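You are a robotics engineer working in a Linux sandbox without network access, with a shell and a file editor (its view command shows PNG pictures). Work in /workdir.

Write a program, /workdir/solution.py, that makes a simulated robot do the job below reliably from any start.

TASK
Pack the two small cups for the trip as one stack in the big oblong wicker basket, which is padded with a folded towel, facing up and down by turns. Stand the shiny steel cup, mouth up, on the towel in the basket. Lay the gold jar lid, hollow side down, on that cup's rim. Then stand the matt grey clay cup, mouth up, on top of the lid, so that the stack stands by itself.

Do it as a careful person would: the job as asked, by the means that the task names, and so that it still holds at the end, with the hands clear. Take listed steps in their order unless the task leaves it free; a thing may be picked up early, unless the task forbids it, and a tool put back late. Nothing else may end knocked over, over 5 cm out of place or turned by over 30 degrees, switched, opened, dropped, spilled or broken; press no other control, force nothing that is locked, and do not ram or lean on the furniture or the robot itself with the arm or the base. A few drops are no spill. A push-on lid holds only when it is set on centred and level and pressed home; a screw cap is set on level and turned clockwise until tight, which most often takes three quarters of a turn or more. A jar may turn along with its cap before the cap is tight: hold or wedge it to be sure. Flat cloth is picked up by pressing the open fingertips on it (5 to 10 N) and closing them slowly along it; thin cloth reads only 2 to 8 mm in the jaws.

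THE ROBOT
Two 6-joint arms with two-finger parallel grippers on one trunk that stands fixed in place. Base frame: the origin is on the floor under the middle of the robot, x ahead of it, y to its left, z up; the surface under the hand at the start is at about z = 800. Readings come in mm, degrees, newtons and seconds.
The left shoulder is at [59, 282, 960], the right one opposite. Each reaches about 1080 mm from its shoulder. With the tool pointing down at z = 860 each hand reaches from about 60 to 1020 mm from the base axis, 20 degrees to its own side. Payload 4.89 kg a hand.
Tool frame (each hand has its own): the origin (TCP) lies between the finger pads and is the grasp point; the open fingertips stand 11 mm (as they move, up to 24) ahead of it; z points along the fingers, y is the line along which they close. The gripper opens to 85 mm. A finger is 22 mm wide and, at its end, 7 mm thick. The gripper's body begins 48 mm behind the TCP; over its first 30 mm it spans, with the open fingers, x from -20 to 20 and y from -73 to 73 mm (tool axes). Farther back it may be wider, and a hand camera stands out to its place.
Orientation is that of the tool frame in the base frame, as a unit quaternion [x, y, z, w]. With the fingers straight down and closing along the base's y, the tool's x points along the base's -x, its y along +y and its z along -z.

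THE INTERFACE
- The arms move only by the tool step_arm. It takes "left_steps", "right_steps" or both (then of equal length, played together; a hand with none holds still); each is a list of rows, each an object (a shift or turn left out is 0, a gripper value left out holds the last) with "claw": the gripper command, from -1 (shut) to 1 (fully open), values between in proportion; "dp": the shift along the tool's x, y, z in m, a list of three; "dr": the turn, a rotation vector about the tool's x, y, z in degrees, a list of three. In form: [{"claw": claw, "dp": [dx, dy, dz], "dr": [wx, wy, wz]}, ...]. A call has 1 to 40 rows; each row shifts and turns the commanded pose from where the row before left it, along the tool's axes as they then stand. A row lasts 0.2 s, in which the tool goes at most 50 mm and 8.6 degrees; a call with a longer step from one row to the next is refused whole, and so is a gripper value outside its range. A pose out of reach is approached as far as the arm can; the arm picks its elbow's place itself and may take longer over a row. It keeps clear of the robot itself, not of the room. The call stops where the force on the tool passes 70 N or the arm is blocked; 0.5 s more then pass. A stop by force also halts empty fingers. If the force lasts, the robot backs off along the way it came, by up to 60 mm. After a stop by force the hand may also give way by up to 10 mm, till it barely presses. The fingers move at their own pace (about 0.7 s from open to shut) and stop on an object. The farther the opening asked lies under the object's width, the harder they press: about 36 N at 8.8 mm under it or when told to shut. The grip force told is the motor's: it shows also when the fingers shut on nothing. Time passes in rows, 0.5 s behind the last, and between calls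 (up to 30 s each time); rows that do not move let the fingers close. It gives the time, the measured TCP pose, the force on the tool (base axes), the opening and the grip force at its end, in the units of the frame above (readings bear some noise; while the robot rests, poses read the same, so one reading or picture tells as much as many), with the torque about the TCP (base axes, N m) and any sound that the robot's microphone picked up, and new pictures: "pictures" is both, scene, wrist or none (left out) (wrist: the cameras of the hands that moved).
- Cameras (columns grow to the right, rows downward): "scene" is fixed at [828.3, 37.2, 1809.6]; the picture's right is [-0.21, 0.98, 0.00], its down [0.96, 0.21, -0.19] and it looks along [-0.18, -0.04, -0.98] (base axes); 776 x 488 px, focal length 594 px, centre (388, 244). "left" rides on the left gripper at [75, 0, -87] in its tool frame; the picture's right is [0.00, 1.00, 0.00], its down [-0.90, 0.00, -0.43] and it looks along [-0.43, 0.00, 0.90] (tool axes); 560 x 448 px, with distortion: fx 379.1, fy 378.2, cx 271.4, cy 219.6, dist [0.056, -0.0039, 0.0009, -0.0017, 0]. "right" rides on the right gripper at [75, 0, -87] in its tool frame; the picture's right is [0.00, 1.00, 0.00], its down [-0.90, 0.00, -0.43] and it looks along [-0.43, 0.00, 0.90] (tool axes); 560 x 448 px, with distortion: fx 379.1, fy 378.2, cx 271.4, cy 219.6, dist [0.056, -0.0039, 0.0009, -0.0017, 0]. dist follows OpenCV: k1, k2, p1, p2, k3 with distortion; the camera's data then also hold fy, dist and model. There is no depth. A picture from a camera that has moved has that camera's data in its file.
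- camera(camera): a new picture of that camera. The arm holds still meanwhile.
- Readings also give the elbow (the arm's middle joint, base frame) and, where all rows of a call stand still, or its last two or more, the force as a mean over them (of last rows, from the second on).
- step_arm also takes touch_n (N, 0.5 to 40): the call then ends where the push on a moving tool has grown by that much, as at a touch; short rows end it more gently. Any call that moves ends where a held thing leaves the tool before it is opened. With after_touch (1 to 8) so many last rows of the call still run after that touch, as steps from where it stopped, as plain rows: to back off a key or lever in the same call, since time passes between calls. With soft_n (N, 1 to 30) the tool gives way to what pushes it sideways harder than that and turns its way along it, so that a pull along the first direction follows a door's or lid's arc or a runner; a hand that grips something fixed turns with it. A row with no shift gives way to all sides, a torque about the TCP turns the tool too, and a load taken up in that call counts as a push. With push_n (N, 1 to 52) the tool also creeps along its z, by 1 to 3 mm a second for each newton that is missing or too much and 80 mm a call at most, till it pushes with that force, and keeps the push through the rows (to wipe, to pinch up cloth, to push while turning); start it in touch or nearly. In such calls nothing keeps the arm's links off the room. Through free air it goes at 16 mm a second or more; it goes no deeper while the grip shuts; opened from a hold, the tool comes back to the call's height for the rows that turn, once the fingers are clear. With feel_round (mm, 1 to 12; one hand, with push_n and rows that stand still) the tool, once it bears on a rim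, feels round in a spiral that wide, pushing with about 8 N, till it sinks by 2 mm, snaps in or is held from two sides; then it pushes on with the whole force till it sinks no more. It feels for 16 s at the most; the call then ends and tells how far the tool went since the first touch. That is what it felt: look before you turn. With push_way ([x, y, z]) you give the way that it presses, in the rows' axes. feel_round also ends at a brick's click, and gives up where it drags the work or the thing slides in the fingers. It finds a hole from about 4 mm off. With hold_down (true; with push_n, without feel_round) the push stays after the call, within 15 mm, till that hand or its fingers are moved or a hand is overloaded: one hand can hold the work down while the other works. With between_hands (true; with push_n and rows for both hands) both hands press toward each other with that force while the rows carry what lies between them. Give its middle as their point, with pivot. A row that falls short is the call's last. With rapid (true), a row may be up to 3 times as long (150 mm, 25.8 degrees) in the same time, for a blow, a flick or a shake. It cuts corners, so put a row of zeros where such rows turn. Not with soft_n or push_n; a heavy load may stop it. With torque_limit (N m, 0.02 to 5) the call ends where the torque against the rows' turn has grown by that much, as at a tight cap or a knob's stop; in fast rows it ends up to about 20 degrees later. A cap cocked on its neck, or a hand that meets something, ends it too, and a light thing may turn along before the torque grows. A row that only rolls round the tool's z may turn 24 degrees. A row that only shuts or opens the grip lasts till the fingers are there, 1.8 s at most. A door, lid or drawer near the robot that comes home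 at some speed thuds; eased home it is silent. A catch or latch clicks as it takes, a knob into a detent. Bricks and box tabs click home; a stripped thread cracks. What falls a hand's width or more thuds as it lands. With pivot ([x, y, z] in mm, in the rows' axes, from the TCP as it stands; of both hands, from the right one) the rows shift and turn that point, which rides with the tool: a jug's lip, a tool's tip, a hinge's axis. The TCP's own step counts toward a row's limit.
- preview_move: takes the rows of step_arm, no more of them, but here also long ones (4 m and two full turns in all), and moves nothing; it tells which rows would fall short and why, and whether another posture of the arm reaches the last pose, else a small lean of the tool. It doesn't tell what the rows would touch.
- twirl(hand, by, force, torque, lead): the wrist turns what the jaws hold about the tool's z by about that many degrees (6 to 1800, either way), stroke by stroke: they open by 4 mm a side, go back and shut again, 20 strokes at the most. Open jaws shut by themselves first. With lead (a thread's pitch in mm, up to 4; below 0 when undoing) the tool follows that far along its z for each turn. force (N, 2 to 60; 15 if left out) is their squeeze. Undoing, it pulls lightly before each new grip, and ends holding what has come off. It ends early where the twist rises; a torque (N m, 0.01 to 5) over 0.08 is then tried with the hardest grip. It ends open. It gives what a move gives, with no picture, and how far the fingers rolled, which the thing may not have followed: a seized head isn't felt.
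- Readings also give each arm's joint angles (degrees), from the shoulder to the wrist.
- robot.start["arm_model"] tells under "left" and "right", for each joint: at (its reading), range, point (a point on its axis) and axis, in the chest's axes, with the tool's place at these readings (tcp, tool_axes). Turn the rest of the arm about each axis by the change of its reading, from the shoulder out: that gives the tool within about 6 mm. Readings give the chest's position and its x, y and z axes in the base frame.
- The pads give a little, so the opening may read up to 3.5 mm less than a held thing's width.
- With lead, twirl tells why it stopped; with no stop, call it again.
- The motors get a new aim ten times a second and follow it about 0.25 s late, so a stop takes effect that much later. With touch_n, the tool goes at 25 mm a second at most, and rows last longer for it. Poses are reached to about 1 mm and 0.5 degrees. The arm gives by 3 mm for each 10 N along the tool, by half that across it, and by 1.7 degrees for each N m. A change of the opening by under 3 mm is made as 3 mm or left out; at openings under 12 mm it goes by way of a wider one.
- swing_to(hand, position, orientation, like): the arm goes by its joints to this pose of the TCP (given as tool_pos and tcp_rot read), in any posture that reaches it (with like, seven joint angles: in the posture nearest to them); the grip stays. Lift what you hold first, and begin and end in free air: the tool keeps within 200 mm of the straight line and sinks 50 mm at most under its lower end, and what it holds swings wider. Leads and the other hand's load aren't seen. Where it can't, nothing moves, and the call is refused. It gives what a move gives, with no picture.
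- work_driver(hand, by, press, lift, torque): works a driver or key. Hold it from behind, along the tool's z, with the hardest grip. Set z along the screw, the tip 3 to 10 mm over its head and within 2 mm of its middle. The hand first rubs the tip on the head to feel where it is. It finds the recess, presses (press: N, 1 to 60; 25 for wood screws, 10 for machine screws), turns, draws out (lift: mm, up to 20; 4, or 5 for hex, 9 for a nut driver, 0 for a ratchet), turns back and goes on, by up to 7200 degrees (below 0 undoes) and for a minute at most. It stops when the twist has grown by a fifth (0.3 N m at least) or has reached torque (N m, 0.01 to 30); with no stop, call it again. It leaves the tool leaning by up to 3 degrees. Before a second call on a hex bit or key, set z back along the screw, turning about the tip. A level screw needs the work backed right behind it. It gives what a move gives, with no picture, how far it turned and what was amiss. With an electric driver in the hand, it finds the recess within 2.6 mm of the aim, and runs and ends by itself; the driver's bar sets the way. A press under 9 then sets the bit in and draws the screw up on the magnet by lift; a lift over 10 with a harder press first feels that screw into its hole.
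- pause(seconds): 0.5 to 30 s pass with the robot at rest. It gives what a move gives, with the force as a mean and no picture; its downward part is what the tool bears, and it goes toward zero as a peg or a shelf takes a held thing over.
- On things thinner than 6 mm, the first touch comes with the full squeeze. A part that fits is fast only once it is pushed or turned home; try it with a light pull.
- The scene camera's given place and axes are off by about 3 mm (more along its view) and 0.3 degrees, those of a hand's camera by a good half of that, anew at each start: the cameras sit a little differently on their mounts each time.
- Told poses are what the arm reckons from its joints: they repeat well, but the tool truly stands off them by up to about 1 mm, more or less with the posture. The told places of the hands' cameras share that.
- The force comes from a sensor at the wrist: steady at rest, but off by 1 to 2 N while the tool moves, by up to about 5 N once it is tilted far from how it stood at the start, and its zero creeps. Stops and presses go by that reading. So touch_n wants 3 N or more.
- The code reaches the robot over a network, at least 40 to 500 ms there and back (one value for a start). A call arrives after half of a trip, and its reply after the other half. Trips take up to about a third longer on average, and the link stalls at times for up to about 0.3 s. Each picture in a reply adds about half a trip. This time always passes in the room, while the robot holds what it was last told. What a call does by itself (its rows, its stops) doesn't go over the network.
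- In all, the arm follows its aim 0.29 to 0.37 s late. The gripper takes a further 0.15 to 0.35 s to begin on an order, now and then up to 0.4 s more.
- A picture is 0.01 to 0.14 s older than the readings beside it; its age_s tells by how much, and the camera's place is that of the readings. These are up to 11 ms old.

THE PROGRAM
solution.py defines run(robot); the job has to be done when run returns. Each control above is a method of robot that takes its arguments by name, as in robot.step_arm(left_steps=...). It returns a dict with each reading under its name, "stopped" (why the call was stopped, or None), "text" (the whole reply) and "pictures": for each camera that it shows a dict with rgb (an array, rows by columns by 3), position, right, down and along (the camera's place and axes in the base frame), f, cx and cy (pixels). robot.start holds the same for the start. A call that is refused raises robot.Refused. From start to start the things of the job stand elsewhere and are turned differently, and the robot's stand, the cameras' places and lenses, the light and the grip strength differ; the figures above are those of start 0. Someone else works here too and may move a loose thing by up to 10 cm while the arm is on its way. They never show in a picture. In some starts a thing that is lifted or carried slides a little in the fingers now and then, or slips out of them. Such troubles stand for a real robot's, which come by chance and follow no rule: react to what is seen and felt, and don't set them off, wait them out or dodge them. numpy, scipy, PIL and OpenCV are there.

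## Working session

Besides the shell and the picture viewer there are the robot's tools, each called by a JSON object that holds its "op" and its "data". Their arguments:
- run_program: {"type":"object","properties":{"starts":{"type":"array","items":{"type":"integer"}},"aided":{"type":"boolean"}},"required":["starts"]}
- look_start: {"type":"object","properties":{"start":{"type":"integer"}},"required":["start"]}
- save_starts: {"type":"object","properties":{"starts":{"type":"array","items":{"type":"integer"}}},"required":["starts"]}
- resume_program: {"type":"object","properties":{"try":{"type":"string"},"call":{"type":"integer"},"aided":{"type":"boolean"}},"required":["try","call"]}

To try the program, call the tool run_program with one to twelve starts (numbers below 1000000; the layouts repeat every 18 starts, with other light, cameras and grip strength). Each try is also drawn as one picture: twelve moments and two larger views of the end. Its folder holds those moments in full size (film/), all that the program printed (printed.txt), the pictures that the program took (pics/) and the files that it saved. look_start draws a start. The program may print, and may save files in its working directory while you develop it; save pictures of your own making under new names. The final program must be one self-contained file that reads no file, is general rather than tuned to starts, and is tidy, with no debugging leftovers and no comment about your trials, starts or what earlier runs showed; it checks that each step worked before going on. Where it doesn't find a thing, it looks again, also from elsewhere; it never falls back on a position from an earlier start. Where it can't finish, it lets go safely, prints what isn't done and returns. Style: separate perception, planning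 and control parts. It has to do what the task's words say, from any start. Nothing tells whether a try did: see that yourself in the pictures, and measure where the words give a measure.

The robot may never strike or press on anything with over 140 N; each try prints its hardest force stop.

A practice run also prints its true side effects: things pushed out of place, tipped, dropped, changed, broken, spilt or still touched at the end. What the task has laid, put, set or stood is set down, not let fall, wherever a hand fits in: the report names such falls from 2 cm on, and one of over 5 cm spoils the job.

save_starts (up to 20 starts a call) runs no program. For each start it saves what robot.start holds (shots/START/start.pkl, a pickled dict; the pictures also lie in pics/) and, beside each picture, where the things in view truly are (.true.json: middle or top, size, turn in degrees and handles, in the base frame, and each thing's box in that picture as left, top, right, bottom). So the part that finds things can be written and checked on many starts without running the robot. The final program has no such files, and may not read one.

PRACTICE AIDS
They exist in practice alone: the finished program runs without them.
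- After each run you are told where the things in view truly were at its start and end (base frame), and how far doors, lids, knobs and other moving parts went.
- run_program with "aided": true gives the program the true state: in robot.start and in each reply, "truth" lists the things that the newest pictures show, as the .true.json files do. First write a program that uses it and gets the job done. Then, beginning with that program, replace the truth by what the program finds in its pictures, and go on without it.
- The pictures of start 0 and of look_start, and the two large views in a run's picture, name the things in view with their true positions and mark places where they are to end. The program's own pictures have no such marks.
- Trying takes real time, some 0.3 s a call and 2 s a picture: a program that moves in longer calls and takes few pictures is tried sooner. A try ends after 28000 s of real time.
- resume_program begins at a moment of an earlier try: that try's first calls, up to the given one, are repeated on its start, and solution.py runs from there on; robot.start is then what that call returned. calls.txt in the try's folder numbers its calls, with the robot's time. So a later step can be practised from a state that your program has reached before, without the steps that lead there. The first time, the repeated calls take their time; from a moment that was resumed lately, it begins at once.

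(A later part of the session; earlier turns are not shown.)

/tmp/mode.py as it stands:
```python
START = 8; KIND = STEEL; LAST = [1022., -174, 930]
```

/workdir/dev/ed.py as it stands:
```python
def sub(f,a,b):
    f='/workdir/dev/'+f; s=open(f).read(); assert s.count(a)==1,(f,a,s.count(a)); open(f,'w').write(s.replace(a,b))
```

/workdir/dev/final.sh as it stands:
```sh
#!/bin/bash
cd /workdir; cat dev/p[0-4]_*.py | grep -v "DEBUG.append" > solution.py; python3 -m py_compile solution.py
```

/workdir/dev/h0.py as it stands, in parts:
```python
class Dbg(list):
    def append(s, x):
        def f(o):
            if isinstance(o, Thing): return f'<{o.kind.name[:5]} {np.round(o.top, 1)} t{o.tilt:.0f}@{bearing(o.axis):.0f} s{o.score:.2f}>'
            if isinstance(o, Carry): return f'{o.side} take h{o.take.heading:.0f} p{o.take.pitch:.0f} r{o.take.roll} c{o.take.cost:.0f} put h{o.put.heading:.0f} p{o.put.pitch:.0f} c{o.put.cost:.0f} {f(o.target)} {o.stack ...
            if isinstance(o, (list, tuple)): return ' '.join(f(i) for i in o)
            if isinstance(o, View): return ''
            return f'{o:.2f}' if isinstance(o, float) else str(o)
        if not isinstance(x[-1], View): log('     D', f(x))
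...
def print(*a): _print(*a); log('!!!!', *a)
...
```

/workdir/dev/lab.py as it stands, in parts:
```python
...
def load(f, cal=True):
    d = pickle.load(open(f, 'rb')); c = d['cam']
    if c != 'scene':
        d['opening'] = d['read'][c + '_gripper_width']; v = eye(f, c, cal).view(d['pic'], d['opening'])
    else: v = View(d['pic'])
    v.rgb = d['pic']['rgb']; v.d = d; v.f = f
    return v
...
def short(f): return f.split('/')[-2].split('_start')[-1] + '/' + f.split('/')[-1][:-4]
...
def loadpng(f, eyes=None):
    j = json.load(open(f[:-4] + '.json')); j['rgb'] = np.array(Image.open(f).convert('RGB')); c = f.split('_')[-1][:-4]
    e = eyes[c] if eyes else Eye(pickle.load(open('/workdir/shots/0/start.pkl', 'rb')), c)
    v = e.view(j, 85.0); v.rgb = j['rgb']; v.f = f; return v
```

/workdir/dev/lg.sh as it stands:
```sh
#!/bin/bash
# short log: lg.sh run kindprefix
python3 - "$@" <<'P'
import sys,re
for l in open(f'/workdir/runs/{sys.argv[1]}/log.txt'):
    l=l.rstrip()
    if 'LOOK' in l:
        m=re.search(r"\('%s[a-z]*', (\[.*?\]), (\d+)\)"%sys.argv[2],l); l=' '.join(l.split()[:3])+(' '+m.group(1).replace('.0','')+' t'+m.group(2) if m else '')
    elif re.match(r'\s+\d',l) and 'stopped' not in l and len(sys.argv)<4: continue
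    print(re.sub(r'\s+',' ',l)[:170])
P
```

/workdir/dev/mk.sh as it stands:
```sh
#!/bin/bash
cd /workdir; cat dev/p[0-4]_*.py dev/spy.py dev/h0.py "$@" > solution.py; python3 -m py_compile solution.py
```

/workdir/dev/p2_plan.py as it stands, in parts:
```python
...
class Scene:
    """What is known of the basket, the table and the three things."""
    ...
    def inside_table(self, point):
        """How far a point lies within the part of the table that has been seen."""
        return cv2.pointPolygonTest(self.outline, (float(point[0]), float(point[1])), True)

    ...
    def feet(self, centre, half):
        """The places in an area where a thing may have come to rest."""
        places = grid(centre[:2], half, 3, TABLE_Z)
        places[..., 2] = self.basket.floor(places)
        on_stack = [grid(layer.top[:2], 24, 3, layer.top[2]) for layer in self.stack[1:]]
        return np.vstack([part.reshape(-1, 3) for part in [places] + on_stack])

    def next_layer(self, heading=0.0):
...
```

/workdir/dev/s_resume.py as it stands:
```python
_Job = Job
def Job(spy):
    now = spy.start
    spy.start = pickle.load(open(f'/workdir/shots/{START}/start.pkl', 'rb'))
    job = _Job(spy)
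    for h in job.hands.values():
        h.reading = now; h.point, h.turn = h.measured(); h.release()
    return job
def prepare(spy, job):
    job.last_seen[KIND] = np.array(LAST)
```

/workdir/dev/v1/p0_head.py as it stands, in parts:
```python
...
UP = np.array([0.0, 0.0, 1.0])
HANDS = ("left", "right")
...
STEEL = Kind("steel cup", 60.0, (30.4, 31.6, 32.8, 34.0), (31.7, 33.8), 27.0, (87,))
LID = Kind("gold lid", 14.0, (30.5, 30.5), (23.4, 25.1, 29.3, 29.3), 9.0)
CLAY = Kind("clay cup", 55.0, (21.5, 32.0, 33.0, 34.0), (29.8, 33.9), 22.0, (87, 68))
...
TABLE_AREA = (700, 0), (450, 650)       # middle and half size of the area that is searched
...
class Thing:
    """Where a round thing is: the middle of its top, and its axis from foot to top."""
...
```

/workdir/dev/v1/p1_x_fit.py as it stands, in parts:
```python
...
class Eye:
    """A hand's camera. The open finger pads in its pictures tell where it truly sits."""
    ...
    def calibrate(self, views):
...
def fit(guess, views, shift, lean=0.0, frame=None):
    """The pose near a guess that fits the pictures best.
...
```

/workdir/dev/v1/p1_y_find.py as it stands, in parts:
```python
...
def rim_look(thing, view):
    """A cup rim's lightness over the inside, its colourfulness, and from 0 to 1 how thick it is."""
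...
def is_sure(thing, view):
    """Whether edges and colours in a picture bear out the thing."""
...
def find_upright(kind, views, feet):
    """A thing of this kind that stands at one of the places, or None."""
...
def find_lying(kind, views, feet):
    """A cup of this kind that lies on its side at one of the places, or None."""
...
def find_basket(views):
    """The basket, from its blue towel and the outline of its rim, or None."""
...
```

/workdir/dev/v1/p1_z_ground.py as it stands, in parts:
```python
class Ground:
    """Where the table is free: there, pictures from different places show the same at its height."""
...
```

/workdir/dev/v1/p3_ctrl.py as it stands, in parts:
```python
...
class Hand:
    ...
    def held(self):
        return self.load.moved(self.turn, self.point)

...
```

```bash
cd /workdir; cat dev/p1_y_find.py; sed -n 1,120p dev/p1_x_fit.py
```

```text
def grid(centre, half, step, z):
    """A level grid of points, rows along x and columns along y."""
    x, y = (np.arange(c - h, c + h + 1, step, dtype=float) for c, h in zip(centre, np.broadcast_to(half, 2)))
    return np.stack([*np.meshgrid(x, y, indexing="ij"), np.full((len(x), len(y)), float(z))], -1)


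def colour_share(kind, tops, axes, view):
    """The share of the top that has the kind's colour: gold, or the dull grey inside a cup."""
    colours, seen = view.sample(circles(tops, axes, (0.4 * kind.radius, 0.7 * kind.radius), 6)[0])
    light, red, yellow = np.moveaxis(colours, -1, 0)
    if kind is LID:
        right = (yellow > 16) & (yellow > 1.6 * np.abs(red))
    else:
        right = (np.hypot(red, yellow) < 12) & (light < 65)
    return (right & seen).sum(1) / np.maximum(seen.sum(1), 7)


def in_sight(thing, view):
    """The share of a thing's rim that a picture shows."""
    return float(view.sample(circles(thing.top[None], thing.axis[None], [thing.kind.radius], 36)[0])[1].mean())


def rim_look(thing, view):
    """A cup rim's lightness over the inside, its colourfulness, and from 0 to 1 how thick it is."""
    colours, seen = view.sample(circles(thing.top[None], thing.axis[None], (27.5, 30.7, 32.7), 60)[0].reshape(3, -1, 3))
    if seen.all(0).sum() < 10:
        return 0.0, 0.0, 0.0
    inside, between, rim = colours[:, seen.all(0)]
    step = float(np.median(rim[:, 0] - inside[:, 0]))
    thick = float(np.median(between[:, 0] - inside[:, 0])) / max(step, 1)
    return step, float(np.median(np.hypot(rim[:, 1], rim[:, 2]))), thick


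def is_sure(thing, view):
    """Whether edges and colours in a picture bear out the thing."""
    kind = thing.kind
    share = colour_share(kind, thing.top[None], thing.axis[None], view)[0]
    if kind is LID:
        return thing.score > 0.75 and share > 0.3
    step, colourful, thick = rim_look(thing, view)
    right_rim = step > 8 and colourful < 20 and (thick > 0.7 if kind is CLAY else thick < 0.5)
    return thing.score > 1.15 and share > 0.6 and right_rim


def track(guess, view, shift, lean=0.0, frame=None):
    """A known thing near where it is expected, or None if the picture does not show it there."""
    thing = fit(guess, [view], shift, lean, frame)
    sight = in_sight(thing, view)
    DEBUG.append((thing, sight))
    return thing if sight > 0.3 and thing.score > 0.62 * min(1.0, sight / 0.7) else None


def track_held(guess, view):
    """A held thing, which may have slid or swung between the fingers, or None."""
    frame = view.tool_turn.as_matrix().T
    near = track(guess, view, (5, 2, 18), 8, frame)
    if near and near.score > 0.95:
        return near
    far = [track(replace(guess, top=guess.top + slide * frame[2]), view, (12, 3, 16), 25, frame) for slide in (0, -26)]
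    return best_of([near] + [replace(thing, score=thing.score - 0.1) for thing in far
                             if thing and (thing.lying or view.faces(thing.top, thing.axis) > 0.15)])


def is_other_cup(thing, view):
    if thing.kind is LID or is_sure(thing, view):
        return False
    return is_sure(fit(replace(thing, kind=CLAY if thing.kind is STEEL else STEEL), [view], 6), view)


def peaks(tops, scores, count, spacing=20.0):
    """Indices of the best scores that lie well apart."""
    found, scores = [], scores.copy()
    while len(found) < count and len(scores) and scores.max() > 0:
        found.append(int(scores.argmax()))
        scores[np.linalg.norm(tops - tops[found[-1]], axis=1) < spacing] = 0
    return found


def in_parts(function, *arrays, size=4000):
    parts = [function(*(a[i:i + size] for a in arrays)) for i in range(0, len(arrays[0]), size)]
    return np.concatenate(parts) if parts else np.zeros(0)


def find_upright(kind, views, feet):
    """A thing of this kind that stands at one of the places, or None."""
    tops = feet.reshape(-1, 3) + kind.height * UP
    axes = np.tile(UP, (len(tops), 1))
    found = []
    for view in views:
        likely = tops[in_parts(lambda t, a: colour_share(kind, t, a, view), tops, axes) >= 0.3]
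        rough = in_parts(lambda t, a: outline_scores(kind, t, a, [view], 1.6, 24), likely, axes[:len(likely)])
        for i in peaks(likely, rough * (rough > 0.4), 3):
            thing = fit(Thing(kind, likely[i], UP), [view], (5, 5, 4))
            DEBUG.append((thing, view))
            if is_sure(thing, view):
                found.append(thing)
    return best_borne_out(found)


def best_of(found):
    return max(filter(None, found), key=lambda thing: thing.score, default=None)


def best_borne_out(found):
    """The sighting that most others agree with, or None."""
    return max(found, default=None, key=lambda thing: 0.1 * thing.score + sum(
        other.score for other in found if apart(other.top, thing.top) < 10))


def find_lying(kind, views, feet):
    """A cup of this kind that lies on its side at one of the places, or None."""
    def looks_grey(places):
        colours, seen = map(np.array, zip(*(view.sample(places[:, None] + 41 * UP) for view in views)))
        grey = (seen & (np.linalg.norm(colours[..., 1:], axis=-1) < 20)).sum((0, 2))
        return 1.0 * (grey >= np.maximum(2, 0.6 * seen.sum((0, 2))))

    def rough_scores(cup):
        return in_parts(lambda tops: outline_scores(kind, tops, np.tile(cup.axis, (len(tops), 1)), views, 2.0),
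                        feet + cup.top)

    feet = feet[in_parts(looks_grey, feet) > 0][::2]
    rests = list(product(range(0, 360, 20), kind.rests))
    if not rests:
        return None
    rough = np.array([rough_scores(on_its_side(kind, np.zeros(3), *rest)) for rest in rests])
    for i in peaks(feet, rough.max(0), 6, 30):
        heading = rests[rough[:, i].argmax()][0]
        cup = best_of(fit(on_its_side(either, feet[i], heading + flip, tilt), views, (8, 8, 6), 18)
                      for either in (STEEL, CLAY) for tilt in either.rests for flip in (0, 180))
        scores = sorted(outline_scores(cup.kind, cup.top[None], cup.axis[None], [view], 0.3)[0] for view in views)
        DEBUG.append((cup, scores[-2]))
        if cup.kind is kind and cup.score > 0.88 and scores[-2] > 0.8:
            return cup
    return None


def find_lid_on(cup, view):
    """The lid on a cup's rim, or sunk or tipped into its mouth, or None."""
    guesses = [Thing(LID, cup.top + 12 * UP, UP)]
    for heading in range(0, 360, 60):
        axis = unit(UP + 0.5 * level_way(heading))
        guesses += [Thing(LID, cup.top + 5 * UP + 7 * axis, axis), standing(LID, cup.top + 10 * level_way(heading))]
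    lid = best_of(fit(guess, [view], 5, 16 if guess.tipped else 8) for guess in guesses)
    return lid if is_sure(lid, view) else None


def is_blue(colours):
    return (colours[..., 2] < -14) & (colours[..., 1] < -0.6 * colours[..., 2])


def shows_towel(view, basket):
    """Whether the towel still lies where it was seen."""
    places = grid(basket.towel[:2], 170, 4, basket.towel[2])
    colours, seen = view.sample(places)
    off = basket.off_towel(places)
    inner, outer = (is_blue(colours)[part].sum() / max(part.sum(), 50)
                    for part in (seen & (off < -10), seen & (off > 20)))
    DEBUG.append((inner, outer))
    return inner > 0.25 and outer < 0.03


def find_basket(views):
    """The basket, from its blue towel and the outline of its rim, or None."""
    places = grid(*TABLE_AREA, 3, TABLE_Z + TOWEL_RISE)
    blue, looks = np.zeros(places.shape[:2]), np.zeros(places.shape[:2])
    for view in views:
        colours, seen = view.sample(places)
        blue += seen & is_blue(colours)
        looks += seen
    cloth = cv2.morphologyEx(((blue > 0) & (blue >= 0.4 * looks)).astype(np.uint8), cv2.MORPH_CLOSE, np.ones((7, 7)))
    patches = cv2.findContours(cv2.morphologyEx(cloth, cv2.MORPH_OPEN, np.ones((5, 5))),
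                               cv2.RETR_EXTERNAL, cv2.CHAIN_APPROX_SIMPLE)[0]
    best, best_score = None, 0.35
    for patch in patches:
        middle, size, angle = cv2.minAreaRect(places[patch[:, 0, 1], patch[:, 0, 0], :2].astype(np.float32))
        if not 110 < min(size) <= max(size) < 220:
            continue
        towel = at_height(middle, TABLE_Z + TOWEL_RISE)
        for yaw in (angle, angle + 90):
            def rate(offsets, slack):
                return rim_scores(towel[:2] + offsets[:, :2], yaw + offsets[:, 2], views, 2 * slack + 0.5)
            offset = climb(rate, (30, 30, 10), (2, 2, 0.8))
            score = rate(offset[None], 0.5)[0]
            DEBUG.append((np.round(size), round(yaw + offset[2]), np.round(offset), round(score, 2)))
            if score > best_score:
                best, best_score = Basket(towel[:2] + offset[:2], yaw + offset[2], towel), score
    return best


def rim_scores(centres, yaws, views, slack):
    """How well the pictures show the basket's rim at each of many poses."""
    run = np.linspace(-0.8, 0.8, 14)[:, None]
    sides = [(np.array(middle), np.array(way)) for middle, way in
             (((1, 0), (0, 1)), ((-1, 0), (0, 1)), ((0, 1), (1, 0)), ((0, -1), (1, 0)))]
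    outline = np.vstack([(middle + run * way) * (BASKET_HALF - inset) for middle, way in sides for inset in (1, 13)])
    ways = np.repeat([way for _, way in sides], 2 * len(run), axis=0)
    axes = np.stack([level_way(yaws).T, level_way(yaws + 90).T], 1)
    points = np.c_[centres, np.full(len(centres), TABLE_Z + BASKET_HEIGHT - 6)][:, None] + outline @ axes
    matches, seen = np.array([view.edge_match(points, ways @ axes, slack) for view in views]).swapaxes(0, 1)
    return (matches * seen).sum((0, 2)) / np.maximum(seen.sum((0, 2)), len(outline) / 2)


def climb(rate, limit, stride):
    """The offsets within +-limit that rate(offsets, slack) scores best, sought from coarse to fine."""
    random = np.random.default_rng(0)
    limit = np.asarray(limit, float) + 1e-6
    offsets = random.uniform(-1, 1, (1200, len(limit))) * limit
    for slack in (2.0, 1.4, 1.0, 0.7, 0.5, 0.3, 0.2, 0.2):
        scores = rate(offsets, slack) * (1 - 0.03 * ((offsets / limit) ** 2).sum(1))
        best = offsets[np.argsort(-scores)[:20]]
        steps = np.minimum(limit / 2, slack * np.asarray(stride)) * random.normal(size=(300, len(limit)))
        offsets = np.clip(best[random.integers(20, size=300)] + steps, -limit, limit)
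    return np.median(best[:10], axis=0)


class Eye:
    """A hand's camera. The open finger pads in its pictures tell where it truly sits."""

    PAD_EDGES = np.array([[(-11, 42.75, -23), (-11, 42.75, 5)], [(11, 49.25, -24), (11, 49.25, 5)],
                          [(-6, 42.7, 11), (6, 42.7, 11)], [(11, 44.5, -26.4), (11, 48.5, -26.4)]])

    def __init__(self, start, hand):
        camera = View(start["pictures"][hand])
        back = Rotation.from_quat(start[f"{hand}_tcp_rot"]).inv()
        self.mount = back.apply(camera.position - start[f"{hand}_tool_pos"])
        self.mount_turn = back * Rotation.from_matrix(camera.axes.T)
        self.error = np.zeros(3)

    def view(self, picture, opening, tool_point=None):
        view = View(picture)
        view.tool_turn = Rotation.from_matrix(view.axes.T) * self.mount_turn.inv()
        view.tool_point = view.position - view.tool_turn.apply(self.mount) if tool_point is None else tool_point
        view.position = view.tool_point + view.tool_turn.apply(self.mount + self.error)
        for outline in finger_outlines(opening):
            view.hide(view.tool_point + view.tool_turn.apply(outline))
        return view

    def calibrate(self, views):
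        lines = np.vstack([self.PAD_EDGES, self.PAD_EDGES * [1, -1, 1]])
        points = np.vstack([np.linspace(a, b, 10) for a, b in lines])
        tangents = np.repeat(unit(lines[:, 1] - lines[:, 0]), 10, axis=0)

        def rate(offsets, slack):
            return sum(view.edge_match(view.tool_point + (points - offsets[:, None]) @ view.tool_turn.as_matrix().T,
                                       view.tool_turn.apply(tangents), slack / 2)[0].mean(1) for view in views)

        error = climb(rate, (8, 8, 10), (0.8, 0.5, 0.8))
        if rate(error[None], 0.2)[0] > 0.9 * len(views):
            self.error = self.error + error
            for view in views:
                view.position = view.position + view.tool_turn.apply(error)


def cup_outline(kind, tops, axes, camera):
    """Points and tangents on a cup's outline for many poses, and which of them the camera can see."""
    sight = unit(camera - tops + kind.height / 2 * axes)
    facing = (sight * axes).sum(1, keepdims=True)
    shares = np.linspace(0.05, 0.95, 10)
    radii = np.interp(shares, np.linspace(0, 1, len(kind.wall)), kind.wall)
    slopes = np.gradient(radii, shares * kind.height)
    parts = []
    outer_rim, inner_rim, foot = (0, kind.edges[1], 0), (0, kind.edges[0], None), (kind.height, kind.wall[0], slopes[0])
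    for depth, radius, slope in (outer_rim, inner_rim, foot):
        points, tangents = circles(tops - depth * axes, axes, [radius], 24)
        shown = np.broadcast_to(facing * (-1 if depth else 1) > 0.1, points.shape[:2])
        if slope is not None:
            shown = shown | ((np.cross(tangents, axes[:, None]) * sight[:, None]).sum(-1) > slope * facing)
        parts.append((points, tangents, shown))
    near = unit(sight - facing * axes)
    cosine = slopes * facing / np.sqrt(1.0001 - facing ** 2)
    for side in (-1, 1):
        spokes = (cosine[..., None] * near[:, None]
                  + side * np.sqrt(1 - np.minimum(cosine ** 2, 1))[..., None] * np.cross(axes, near)[:, None])
        points = tops[:, None] + ((shares - 1) * kind.height)[:, None] * axes[:, None] + radii[:, None] * spokes
        parts.append((points, axes[:, None] + slopes[:, None] * spokes, np.abs(cosine) < 1))
    return [np.concatenate(part, 1) for part in zip(*parts)]


def lid_outline(tops, axes, camera, count):
    """Points and tangents on the lid's circles and lower edge, and which of them the camera can see."""
    points, tangents = circles(tops, axes, LID.edges, count)
    low, along = circles(tops - (LID.height - 1) * axes, axes, [LID.radius], 2 * count)
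    near = (np.cross(along, axes[:, None]) * unit(camera - tops)[:, None]).sum(-1) > 0.15
    return np.hstack([points, low]), np.hstack([tangents, along]), np.hstack([np.ones(points.shape[:2], bool), near])


def outline_scores(kind, tops, axes, views, slack, count=36):
    """How well the pictures show the edges of a thing at each of many poses."""
    total, weight = np.zeros(len(tops)), np.zeros(len(tops))
    for view in views:
        if kind is LID:
            points, tangents, shown = lid_outline(tops, axes, view.position, count)
        elif axes[:, 2].mean() < 0.64:
            points, tangents, shown = cup_outline(kind, tops, axes, view.position)
        else:
            points, tangents = circles(tops, axes, kind.edges, count)
            shown = np.ones(points.shape[:2], bool)
        match, seen = view.edge_match(points, tangents, slack)
        if kind is LID:     # seen edge on, its circles would fit any straight edge
            match *= np.clip(4 * view.faces(tops, axes), 0, 1)[:, None]
        total += (match * seen * shown).sum(1) / shown.sum(1)
        weight += (seen * shown).sum(1) / shown.sum(1)
    return total / np.maximum(weight, 0.7 * min(len(views), 4))


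def fit(guess, views, shift, lean=0.0, frame=None):
    """The pose near a guess that fits the pictures best.

    `shift` (mm, along the frame's axes) and `lean` (degrees) tell how far off the guess may be.
    """
    frame = np.eye(3) if frame is None else frame
    sideways = np.array(across(guess.axis))

    def poses(offsets):
        return guess.top + offsets[:, :3] @ frame, unit(guess.axis + np.radians(offsets[:, 3:]) @ sideways)

    best = climb(lambda offsets, slack: outline_scores(guess.kind, *poses(offsets), views, slack),
                 np.r_[np.broadcast_to(shift, 3), lean, lean], (0.5, 0.5, 1.2, 1.5, 1.5))
    top, axis = poses(best[None])
    return Thing(guess.kind, top[0], axis[0], float(outline_scores(guess.kind, top, axis, views, 0.2, 120)[0]))
```

```bash
cd /workdir; cat > /tmp/t.py <<'E'
exec(open('/workdir/dev/lab.py').read())
run = '028_start41'
fs = sorted(f for f in glob.glob(f'/workdir/runs/{run}/pics/*.png') if not os.path.basename(f).startswith('000'))
start = pickle.load(open('/workdir/shots/0/start.pkl', 'rb'))
eyes = {c: Eye(start, c) for c in HANDS}
views = [loadpng(f, eyes) for f in fs[:8]]
eyes['right'].calibrate(views[:4]); eyes['left'].calibrate(views[4:])
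basket = find_basket(views); scene = Scene(basket, Ground(views))
for kind in (LID, CLAY): scene.loose[kind] = find_upright(kind, views, scene.feet(*TABLE_AREA))
show = lambda t: t and (t.kind.name, np.round(t.top), round(t.tilt), round(t.score, 2))
for a, b, feet in [(56, 64, scene.feet(np.array([965, -138]), 200)), (67, 85, scene.feet(*TABLE_AREA))]:
    vs = [loadpng(f, eyes) for f in fs if a <= int(os.path.basename(f)[:3]) <= b]
    print(run, a, len(vs), show(find_upright(STEEL, vs, feet)), show(find_lying(STEEL, vs, feet)))
run = '032_start7'
fs = sorted(glob.glob(f'/workdir/runs/{run}/*.pkl')); views = [load(f) for f in fs[:8]]
basket = find_basket(views); scene = Scene(basket, Ground(views))
for kind in (STEEL, LID): scene.loose[kind] = find_upright(kind, views, scene.feet(*TABLE_AREA))
vs = [load(f) for f in fs[11:15]]; feet = scene.feet(np.array([950, -200]), 200)
print(run, [short(v.f) for v in vs], show(find_upright(CLAY, vs, feet)), show(find_lying(CLAY, vs, feet)))
E
echo before; python3 /tmp/t.py; cat > /tmp/edit.py <<'E'
exec(open('/workdir/dev/ed.py').read())
sub('p2_plan.py', '''        """The places in an area where a thing may have come to rest."""''', '''        """The places in an area where a missing thing may have come to rest."""''')
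sub('p2_plan.py', '''        return np.vstack([part.reshape(-1, 3) for part in [places] + on_stack])
''', '''        places = np.vstack([part.reshape(-1, 3) for part in [places] + on_stack])
        for cup in filter(None, map(self.loose.get, (STEEL, CLAY))):
            places = places[np.linalg.norm((places - cup.middle)[:, :2], axis=1) > 30]
        return places
''')
E
python3 /tmp/edit.py; echo after; python3 /tmp/t.py
```

```text
before
028_start41 56 4 None None
028_start41 67 8 None None
032_start7 ['7/012_right_seek', '7/013_right_seek', '7/014_right_seek', '7/015_right_seek'] None ('clay cup', array([1037., -154.,  832.]), 87, 1.06)
after
028_start41 56 4 None None
028_start41 67 8 None None
032_start7 ['7/012_right_seek', '7/013_right_seek', '7/014_right_seek', '7/015_right_seek'] None ('clay cup', array([1037., -154.,  832.]), 87, 1.06)
```

```bash
cd /workdir; cat > /tmp/t.py <<'E'
exec(open('/workdir/dev/lab.py').read())
show = lambda t: t and (t.kind.name[:5], np.round(t.top).tolist(), round(t.tilt), round(t.score, 2))
def trial(name, scene, kind, vs, centre, half, n):
    rng = np.random.default_rng(0); loose = dict(scene.loose)
    for _ in range(n):
        c = np.array(centre) + rng.uniform(-1.5, 1.5, 2) * (half == 200); out = []
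        for l in ({}, loose):
            scene.loose = l; out.append(show(find_upright(kind, vs, scene.feet(c, half))))
        print(name, out)
run = '032_start7'
fs = sorted(glob.glob(f'/workdir/runs/{run}/*.pkl')); views = [load(f) for f in fs[:8]]
scene = Scene(find_basket(views), Ground(views))
for kind in (STEEL, LID): scene.loose[kind] = find_upright(kind, views, scene.feet(*TABLE_AREA))
trial(run, scene, CLAY, [load(f) for f in fs[11:15]], (950, -199.5), 200, 6)
vs = [load(f) for f in fs[11:15]]
for v in vs:
    t = fit(Thing(CLAY, np.array([950., -100, 857]), UP), [v], (5, 5, 4)); print('  as clay', show(t), np.round(rim_look(t, v), 2), is_sure(t, v))
run = '028_start41'
fs = sorted(f for f in glob.glob(f'/workdir/runs/{run}/pics/*.png') if not os.path.basename(f).startswith('000'))
start = pickle.load(open('/workdir/shots/0/start.pkl', 'rb'))
eyes = {c: Eye(start, c) for c in HANDS}
views = [loadpng(f, eyes) for f in fs[:8]]
eyes['right'].calibrate(views[:4]); eyes['left'].calibrate(views[4:])
scene = Scene(find_basket(views), Ground(views))
for kind in (LID, CLAY): scene.loose[kind] = find_upright(kind, views, scene.feet(*TABLE_AREA))
for f in fs:
    n = int(os.path.basename(f)[:3])
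    if 56 <= n <= 95:
        v = loadpng(f, eyes); t = fit(Thing(STEEL, np.array([900., -200, 858]), UP), [v], (5, 5, 4))
        print('  as steel', n, np.round(v.tool_point), show(t), np.round(rim_look(t, v), 2), is_sure(t, v))
E
python3 /tmp/t.py
```

```text
032_start7 [None, None]
032_start7 [None, None]
032_start7 [None, None]
032_start7 [None, None]
032_start7 [None, None]
032_start7 [None, None]
  as clay ('clay ', [950.0, -100.0, 861.0], 0, 1.02) [18.61  6.73  0.27] False
  as clay ('clay ', [948.0, -103.0, 859.0], 0, 1.46) [47.03  6.78  0.43] False
  as clay ('clay ', [949.0, -102.0, 861.0], 0, 1.18) [40.6   9.66  0.74] True
  as clay ('clay ', [953.0, -98.0, 861.0], 0, 0.89) [19.82  2.42  0.  ] False
  as steel 56 [ 809. -163. 1046.] ('steel', [896.0, -198.0, 859.0], 0, 1.08) [29.87 14.74  1.1 ] False
  as steel 59 [ 932. -287.  999.] ('steel', [898.0, -199.0, 854.0], 0, 1.06) [28.54 12.96  0.43] False
  as steel 61 [ 816. -162. 1000.] ('steel', [895.0, -198.0, 858.0], 0, 1.05) [25.25 14.08  1.15] False
  as steel 64 [831. -26. 999.] ('steel', [900.0, -196.0, 854.0], 0, 1.05) [19.33 11.13  0.57] False
  as steel 67 [ 599. -330. 1130.] ('steel', [900.0, -198.0, 857.0], 0, 1.17) [22.46 12.77  0.43] True
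  as steel 69 [ 802. -327. 1129.] ('steel', [896.0, -199.0, 856.0], 0, 1.08) [20.29 11.75  0.89] False
  as steel 71 [ 747. -117. 1130.] ('steel', [895.0, -198.0, 854.0], 0, 1.12) [23.46 11.85  0.54] False
  as steel 74 [ 599.  -90. 1129.] ('steel', [900.0, -197.0, 856.0], 0, 1.13) [19.82 11.82  0.4 ] False
  as steel 78 [ 601.  329. 1129.] ('steel', [902.0, -202.0, 858.0], 0, 0.0) [0. 0. 0.] False
  as steel 80 [ 803.  326. 1129.] ('steel', [902.0, -202.0, 858.0], 0, 0.0) [0. 0. 0.] False
  as steel 82 [ 748.  116. 1129.] ('steel', [904.0, -195.0, 855.0], 0, 0.02) [0. 0. 0.] False
  as steel 85 [ 600.   90. 1129.] ('steel', [902.0, -202.0, 858.0], 0, 0.0) [0. 0. 0.] False
  as steel 90 [ 898. -198.  917.] ('steel', [898.0, -199.0, 856.0], 0, 1.09) [37.45 13.77  0.75] False
  as steel 94 [ 825. -206. 1044.] ('steel', [896.0, -198.0, 860.0], 0, 1.09) [28.48 13.54  1.12] False
```

```bash
cd /workdir; echo "START=7; KIND=CLAY; LAST=[950,-200,828]" > /tmp/mode.py; cat > /tmp/draw.py <<'E'

_draw = plan_draw_in
def plan_draw_in(reach, scene, held, point, turn):
    s = _draw(reach, scene, held, point, turn)
    print('DRAW', held.kind.name, held.lying, np.round(held.middle), round(scene.inside_table(held.middle)), np.round(s))
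    return s
E
dev/mk.sh /tmp/mode.py dev/s_resume.py /tmp/draw.py
```

```text
(no output)
```

{"op": "resume_program", "data": {"try": "032_start7", "call": 55, "aided": true}}

```text
start 7: the program ran to its end; ended at 2247 s after 659 calls; force stops 0; side effects: raw cup tipped; veg basket was pushed out of place; picture: runs/034_start7/film.png
truly, at the start (base frame, mm): dosing cup middle [950.0, -100.0, 830.0], turned 0.0 degrees; folded tea towel middle [900.0, 180.0, 816.0], turned 0.0 degrees; lid middle [850.0, -80.0, 807.0], turned 0.0 degrees; unfired clay cup middle [950.0, -200.0, 828.0], turned 0.0 degrees; banding wheel head middle [657.0, 220.0, 885.0], turned to -0.0 degrees (shut 0.0, open 360.0); stapler arm middle [570.0, -369.0, 841.0], turned to -0.0 degrees (shut 0.0, open 9.0); stapler middle [570.0, -370.0, 816.0], turned 90.0 degrees; card reader middle [720.0, -233.0, 827.0], turned 90.0 degrees; banding wheel middle [650.0, 220.0, 830.0], turned 90.0 degrees; tape dispenser middle [670.0, -370.0, 836.0], turned 95.0 degrees; slip brush middle [553.0, 80.0, 804.0], turned 0.0 degrees; plain terracotta pot middle [600.0, 380.0, 846.0], turned 0.0 degrees; sheet of wrapping paper middle [640.0, -100.0, 800.0], its own corners [[763.0, -196.0, 800.0], [756.0, 4.0, 800.0], [517.0, -4.0, 801.0], [524.0, -204.0, 800.0]], 100% lying open; card reader five key middle [761.0, -233.0, 831.0], slid to -0.0 (shut 0.0, open 2.0); card reader cancel key middle [793.0, -249.0, 825.0], slid to -0.0 (shut 0.0, open 2.0); card reader enter key middle [793.0, -216.0, 825.0], slid to -0.0 (shut 0.0, open 2.0)
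truly, at the end (base frame, mm): dosing cup middle [1024.0, 272.0, 855.0], turned 12.0 degrees; folded tea towel middle [1025.0, 265.0, 816.0], turned 19.0 degrees; lid middle [1021.0, 282.0, 892.0], turned -2.0 degrees; unfired clay cup middle [847.0, 107.0, 831.0], turned 51.0 degrees; spare jar lid middle [570.0, 520.0, 872.0], turned -90.0 degrees; stapler arm middle [570.0, -369.0, 841.0], turned to -0.0 degrees (shut 0.0, open 9.0); plain terracotta pot middle [600.0, 380.0, 846.0], turned 0.0 degrees; spare jar middle [570.0, 520.0, 837.0], turned -90.0 degrees; stapler middle [570.0, -370.0, 816.0], turned 90.0 degrees; banding wheel head middle [657.0, 219.0, 885.0], turned to 5.9 degrees (shut 0.0, open 360.0); seed bead jar lid middle [590.0, 620.0, 872.0], turned -90.0 degrees; tape dispenser middle [670.0, -370.0, 836.0], turned 95.0 degrees; seed bead jar middle [590.0, 620.0, 837.0], turned -90.0 degrees; banding wheel middle [650.0, 220.0, 830.0], turned 90.0 degrees; card reader middle [720.0, -233.0, 827.0], turned 90.0 degrees; cone of red wool middle [790.0, 420.0, 865.0], turned 0.0 degrees
truly, parts that move: banding wheel head turns from 0 (shut) to 360 (open) degrees: -0 at the start, -0 to 5.9 on the way, 5.9 at the end; stapler arm turns from 0 (shut) to 9 (open) degrees: -0 at the start, -0 to -0 on the way, -0 at the end; card reader five key slides from 0 (shut) to 2 (open) mm: -0 at the start, -0 to -0 on the way, -0 at the end; card reader cancel key slides from 0 (shut) to 2 (open) mm: -0 at the start, -0 to -0 on the way, -0 at the end; card reader enter key slides from 0 (shut) to 2 (open) mm: -0 at the start, -0 to -0 on the way, -0 at the end; calculator 8 key slides from 0 (shut) to 3 (open) mm: -0 at the start, -0 to -0 on the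 way, -0 at the end; calculator 9 key slides from 0 (shut) to 3 (open) mm: -0 at the start, -0 to -0 on the way, -0 at the end; calculator 7 key slides from 0 (shut) to 3 (open) mm: -0 at the start, -0 to -0 on the way, -0 at the end
Setback: the towel is no longer in its place
DRAW clay cup True [1010. -168.  862.] 59 [-77.  64.   0.]
Setback: the clay cup is no longer where it was seen
Setback: the clay cup is no longer where it was seen
Setback: the clay cup is no longer where it was seen
Setback: the clay cup is no longer where it was seen
Setback: the clay cup is no longer where it was seen
Setback: the clay cup is no longer where it was seen
Setback: the clay cup is no longer where it was seen
Setback: the clay cup is no longer where it was seen
Setback: the clay cup is no longer where it was seen
Setback: the clay cup is no longer where it was seen
Setback: the clay cup is no longer where it was seen
Setback: the clay cup is no longer where it was seen
Setback: the clay cup is no longer where it was seen
Setback: the clay cup is no longer where it was seen
Setback: the clay cup is no longer where it was seen
Setback: the clay cup is no longer where it was seen
Setback: the clay cup is no longer where it was seen
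Setback: the clay cup is no longer where it was seen
Setback: the clay cup is no longer where it was seen
Setback: the clay cup is no longer where it was seen
Setback: the clay cup is no longer where it was seen
Setback: the clay cup is no longer where it was seen
Setback: the clay cup is no longer where it was seen
Setback: the clay cup is no longer where it was seen
Setback: the clay cup is no longer where it was seen
Setback: the clay cup is no longer where it was seen
Setback: the clay cup is no longer where it was seen
Setback: the clay cup is no longer where it was seen
Setback: the clay cup is no longer where it was seen
Setback: the clay cup is no longer where it was seen
Setback: the clay cup is no longer where it was seen
Setback: the clay cup is no longer where it was seen
Setback: the clay cup is no longer where it was seen
Setback: the clay cup is no longer where it was seen
Setback: the clay cup is no longer where it was seen
the clay cup is no longer where it was seen; not in place: clay cup
```

```bash
cd /workdir; dev/final.sh; dev/lg.sh 034_start7 dos all > /tmp/l.txt; head -95 /tmp/l.txt | cut -c1-170
```

```text
 113.6 l 1 [480.6, 399.5, 1129.2] 85.1 0.0 [0.0, 1.5, 0.0]
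 114.8 l 1 [480.6, 399.5, 1129.2] 85.1 0.1 [-0.1, 1.6, 0.2]
 116.0 r 1 [813.8, 4.6, 998.8] 85.1 0.1 [-0.1, 0.7, 0.1]
 117.2 r 1 [813.8, 4.5, 998.8] 85.1 0.1 [-0.1, 0.6, 0.4]
 120.4 r 11 [600.6, -329.6, 1131.7] 85.1 0.0 [-0.3, 0.7, -0.3]
LOOK 1 look-over-table [950, -100, 830] t0
 123.4 r 6 [802.5, -326.2, 1130.2] 85.1 0.0 [-0.5, 0.2, -0.8]
LOOK 2 look-over-table [950, -100, 830] t0
 126.2 r 6 [747.6, -116.3, 1130.1] 85.1 0.0 [-0.2, -0.1, 0.0]
LOOK 3 look-over-table [950, -100, 830] t0
 128.6 r 4 [600.1, -89.5, 1129.7] 85.1 0.2 [-0.1, 0.7, -0.2]
LOOK 4 look-over-table [950, -100, 830] t0
 132.3 r 9 [480.3, -399.0, 1130.8] 85.1 0.0 [0.0, 0.8, -0.2]
 134.0 l 4 [600.0, 329.4, 1129.4] 85.1 0.0 [0.2, 1.0, -0.2]
LOOK 5 look-over-table [950, -100, 830] t0
 136.8 l 6 [801.6, 326.9, 1129.7] 85.1 0.1 [0.8, -0.1, 0.8]
LOOK 6 look-over-table [950, -100, 830] t0
 139.8 l 6 [747.3, 117.2, 1129.7] 85.1 0.1 [1.0, 0.2, 1.4]
LOOK 7 look-over-table [950, -100, 830] t0
 142.2 l 4 [599.9, 90.6, 1129.3] 85.1 0.0 [1.1, 0.6, 1.4]
LOOK 8 look-over-table [950, -100, 830] t0
 D [150. 147.] 90 [ 3. -7. -0.] 0.87
 D [150. 147.] 172 [ 2. 30. -8.] 0.15
 D PLAN <steel [ 948.1 -100.1 862.3] t0@30 s1.68> right take h12 p10 r0 c22 put h16 p10 c10 <steel [ 680. -100. 860.] t0@0 s1.00> False
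 156.8 l 9 [479.6, 400.1, 1129.2] 85.1 0.1 [0.4, 1.2, 0.4]
 161.4 r 14 [916.2, -106.6, 990.9] 85.1 0.1 [0.3, 0.0, -0.6]
 164.1 r 4 [935.7, -102.4, 922.1] 85.1 0.0 [0.6, -0.1, 0.1]
LOOK 9 pick [950, -100, 830] t0
 D <steel [949.6 -99.2 860.5] t0@47 s1.65> 1.00
 167.1 r 7 [942.5, -99.9, 889.9] 85.1 0.1 [0.5, -0.3, 0.4]
LOOK 10 pick [950, -100, 830] t0
 D <steel [949.3 -99.4 861.2] t0@16 s1.74> 1.00
 170.4 r 8 [949.5, -98.4, 851.4] 85.1 0.0 [0.3, 0.2, 0.3]
LOOK 11 pick [950, -100, 830] t0
 D <steel [949.2 -99.5 860.8] t0@51 s1.66> 1.00
 173.4 r 1 [949.4, -98.4, 851.7] 67.3 24.3 [0.3, 0.2, 0.3]
 174.6 r 1 [949.4, -98.4, 851.7] 67.3 24.4 [-0.1, -0.1, 0.5]
 176.0 r 2 [949.1, -98.6, 863.7] 67.3 24.8 [0.3, 0.0, -1.5]
 177.7 r 3 [933.0, -102.0, 930.7] 67.3 24.1 [0.5, 0.3, -1.3]
 180.9 r 11 [679.7, -99.1, 931.4] 67.3 23.5 [1.2, -0.2, -1.0]
LOOK 12 look-at-load [680, -100, 909] t1
 D <steel [ 680.3 -100.1 938.8] t1@-159 s1.66> 0.67
 184.8 r 6 [679.0, -99.0, 878.5] 67.3 23.7 [0.5, 0.2, -0.3]
LOOK 13 look-at-load [680, -100, 857] t1
 D <steel [ 679.3 -100.3 885.8] t1@-148 s1.59> 0.67
 190.6 r 24 [678.1, -99.1, 852.2] 67.3 23.6 [0.2, -0.1, -0.5] stopped in row 21 (right hand): the force on the tool change
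LOOK 14 look-at-load [679, -100, 830] t0
 D <steel [678.5 -99.2 860.6] t1@-155 s1.64> 0.67
 192.9 r 1 [678.2, -99.2, 852.2] 85.1 0.0 [0.6, -0.2, -0.2]
 194.1 r 1 [678.2, -99.2, 852.2] 85.1 0.1 [0.3, 0.1, -0.5]
 196.1 r 5 [666.2, -103.4, 921.1] 85.1 0.0 [0.5, -0.1, -0.6]
LOOK 15 put-down [679, -100, 830] t0
 D <steel [678.5 -98.8 861.4] t0@25 s1.50> 1.00
 D PLAN <steel [678.5 -98.8 861.4] t0@25 s1.50> left take h-30 p5 r0 c5 put h-7 p5 c5 <steel [896.5 187. 885. ] t0@0 s1.00> True
 198.5 r 3 [666.7, -103.3, 990.6] 85.1 0.1 [0.4, 0.1, -0.7]
 201.6 r 10 [480.6, -400.4, 1130.6] 85.1 0.1 [0.2, 0.6, -0.3]
 206.2 l 14 [673.2, -94.6, 987.9] 85.1 0.1 [1.1, 1.0, 0.8]
 208.0 l 4 [672.3, -94.8, 918.2] 85.1 0.0 [0.7, 0.8, 0.7]
LOOK 16 pick [679, -100, 830] t0
 D <steel [678.3 -99.3 859.9] t0@-36 s1.32> 1.00
 211.8 l 6 [676.1, -97.6, 889.1] 85.1 0.2 [1.2, 0.8, 1.0]
LOOK 17 pick [679, -100, 830] t0
 D <steel [677.6 -99.4 860.6] t0@-61 s1.37> 1.00
 215.0 l 8 [678.6, -99.5, 850.0] 85.1 0.0 [0.4, 0.8, 0.6]
LOOK 18 pick [679, -100, 830] t0
 D <steel [677.3 -99.3 860.5] t0@-145 s1.53> 0.97
 217.9 l 1 [678.5, -99.5, 850.3] 67.3 24.1 [0.3, 0.8, 0.6]
 219.2 l 1 [678.5, -99.5, 850.3] 67.3 24.5 [0.4, 0.8, 0.5]
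 220.6 l 2 [678.4, -99.4, 862.3] 67.3 24.4 [0.5, 0.4, 0.3]
 222.8 l 6 [677.6, -98.5, 1002.0] 68.1 25.3 [-0.2, 1.0, -0.3]
 226.8 l 15 [896.5, 187.7, 1002.5] 68.1 25.0 [-0.8, 0.3, -0.3]
LOOK 19 look-at-load [893, 188, 960] t7
 D <steel [895.6 187.1 993.9] t2@28 s0.92> 0.72
 D <steel [891.1 185.7 995.5] t10@1 s0.97> 0.75
 D <steel [ 894.3 185.4 1031. ] t24@-12 s0.48> 0.67
 D 0.00 0.09
!!!! Setback: the towel is no longer in its place
 228.9 l 2 [896.9, 187.6, 1015.0] 68.1 25.5 [0.4, 0.8, -0.4]
 230.1 l 1 [897.0, 187.5, 1021.7] 68.1 24.2 [0.8, 1.0, -0.9]
 234.1 l 15 [670.6, -90.2, 1021.3] 67.7 25.0 [-0.1, 0.4, 0.6]
LOOK 20 look-at-load [667, -89, 980] t5
 D <steel [ 668.7 -89.2 1008.6] t5@-20 s1.50> 0.78
 240.7 l 13 [671.1, -90.1, 900.1] 67.7 24.5 [0.0, -0.2, -0.3]
LOOK 21 look-at-load [671, -90, 858] t1
 D <steel [670. -90. 887.4] t0@62 s1.55> 0.78
 246.5 l 25 [672.5, -90.9, 872.3] 67.7 24.8 [0.3, 1.6, 0.2] stopped in row 21 (left hand): the force on the tool changed
LOOK 22 look-at-load [672, -91, 831] t1
 D <steel [672.2 -90.5 859.9] t0@135 s1.51> 0.78
 248.7 l 1 [672.6, -90.9, 872.4] 84.7 0.1 [0.5, 1.9, 0.1]
 249.9 l 1 [672.6, -90.9, 872.4] 84.7 0.0 [0.4, 2.1, 0.3]
 251.9 l 5 [662.1, -85.3, 940.7] 84.7 0.0 [-0.1, 1.0, 0.3]
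LOOK 23 put-down [672, -91, 830] t0
 D <steel [671.8 -90.6 860.4] t0@-67 s1.34> 1.00
 254.1 l 2 [662.0, -85.4, 989.8] 84.7 0.1 [0.6, 0.8, 0.9]
 257.7 l 9 [826.6, 193.7, 1030.8] 84.7 0.1 [0.3, 0.5, 0.4]
```

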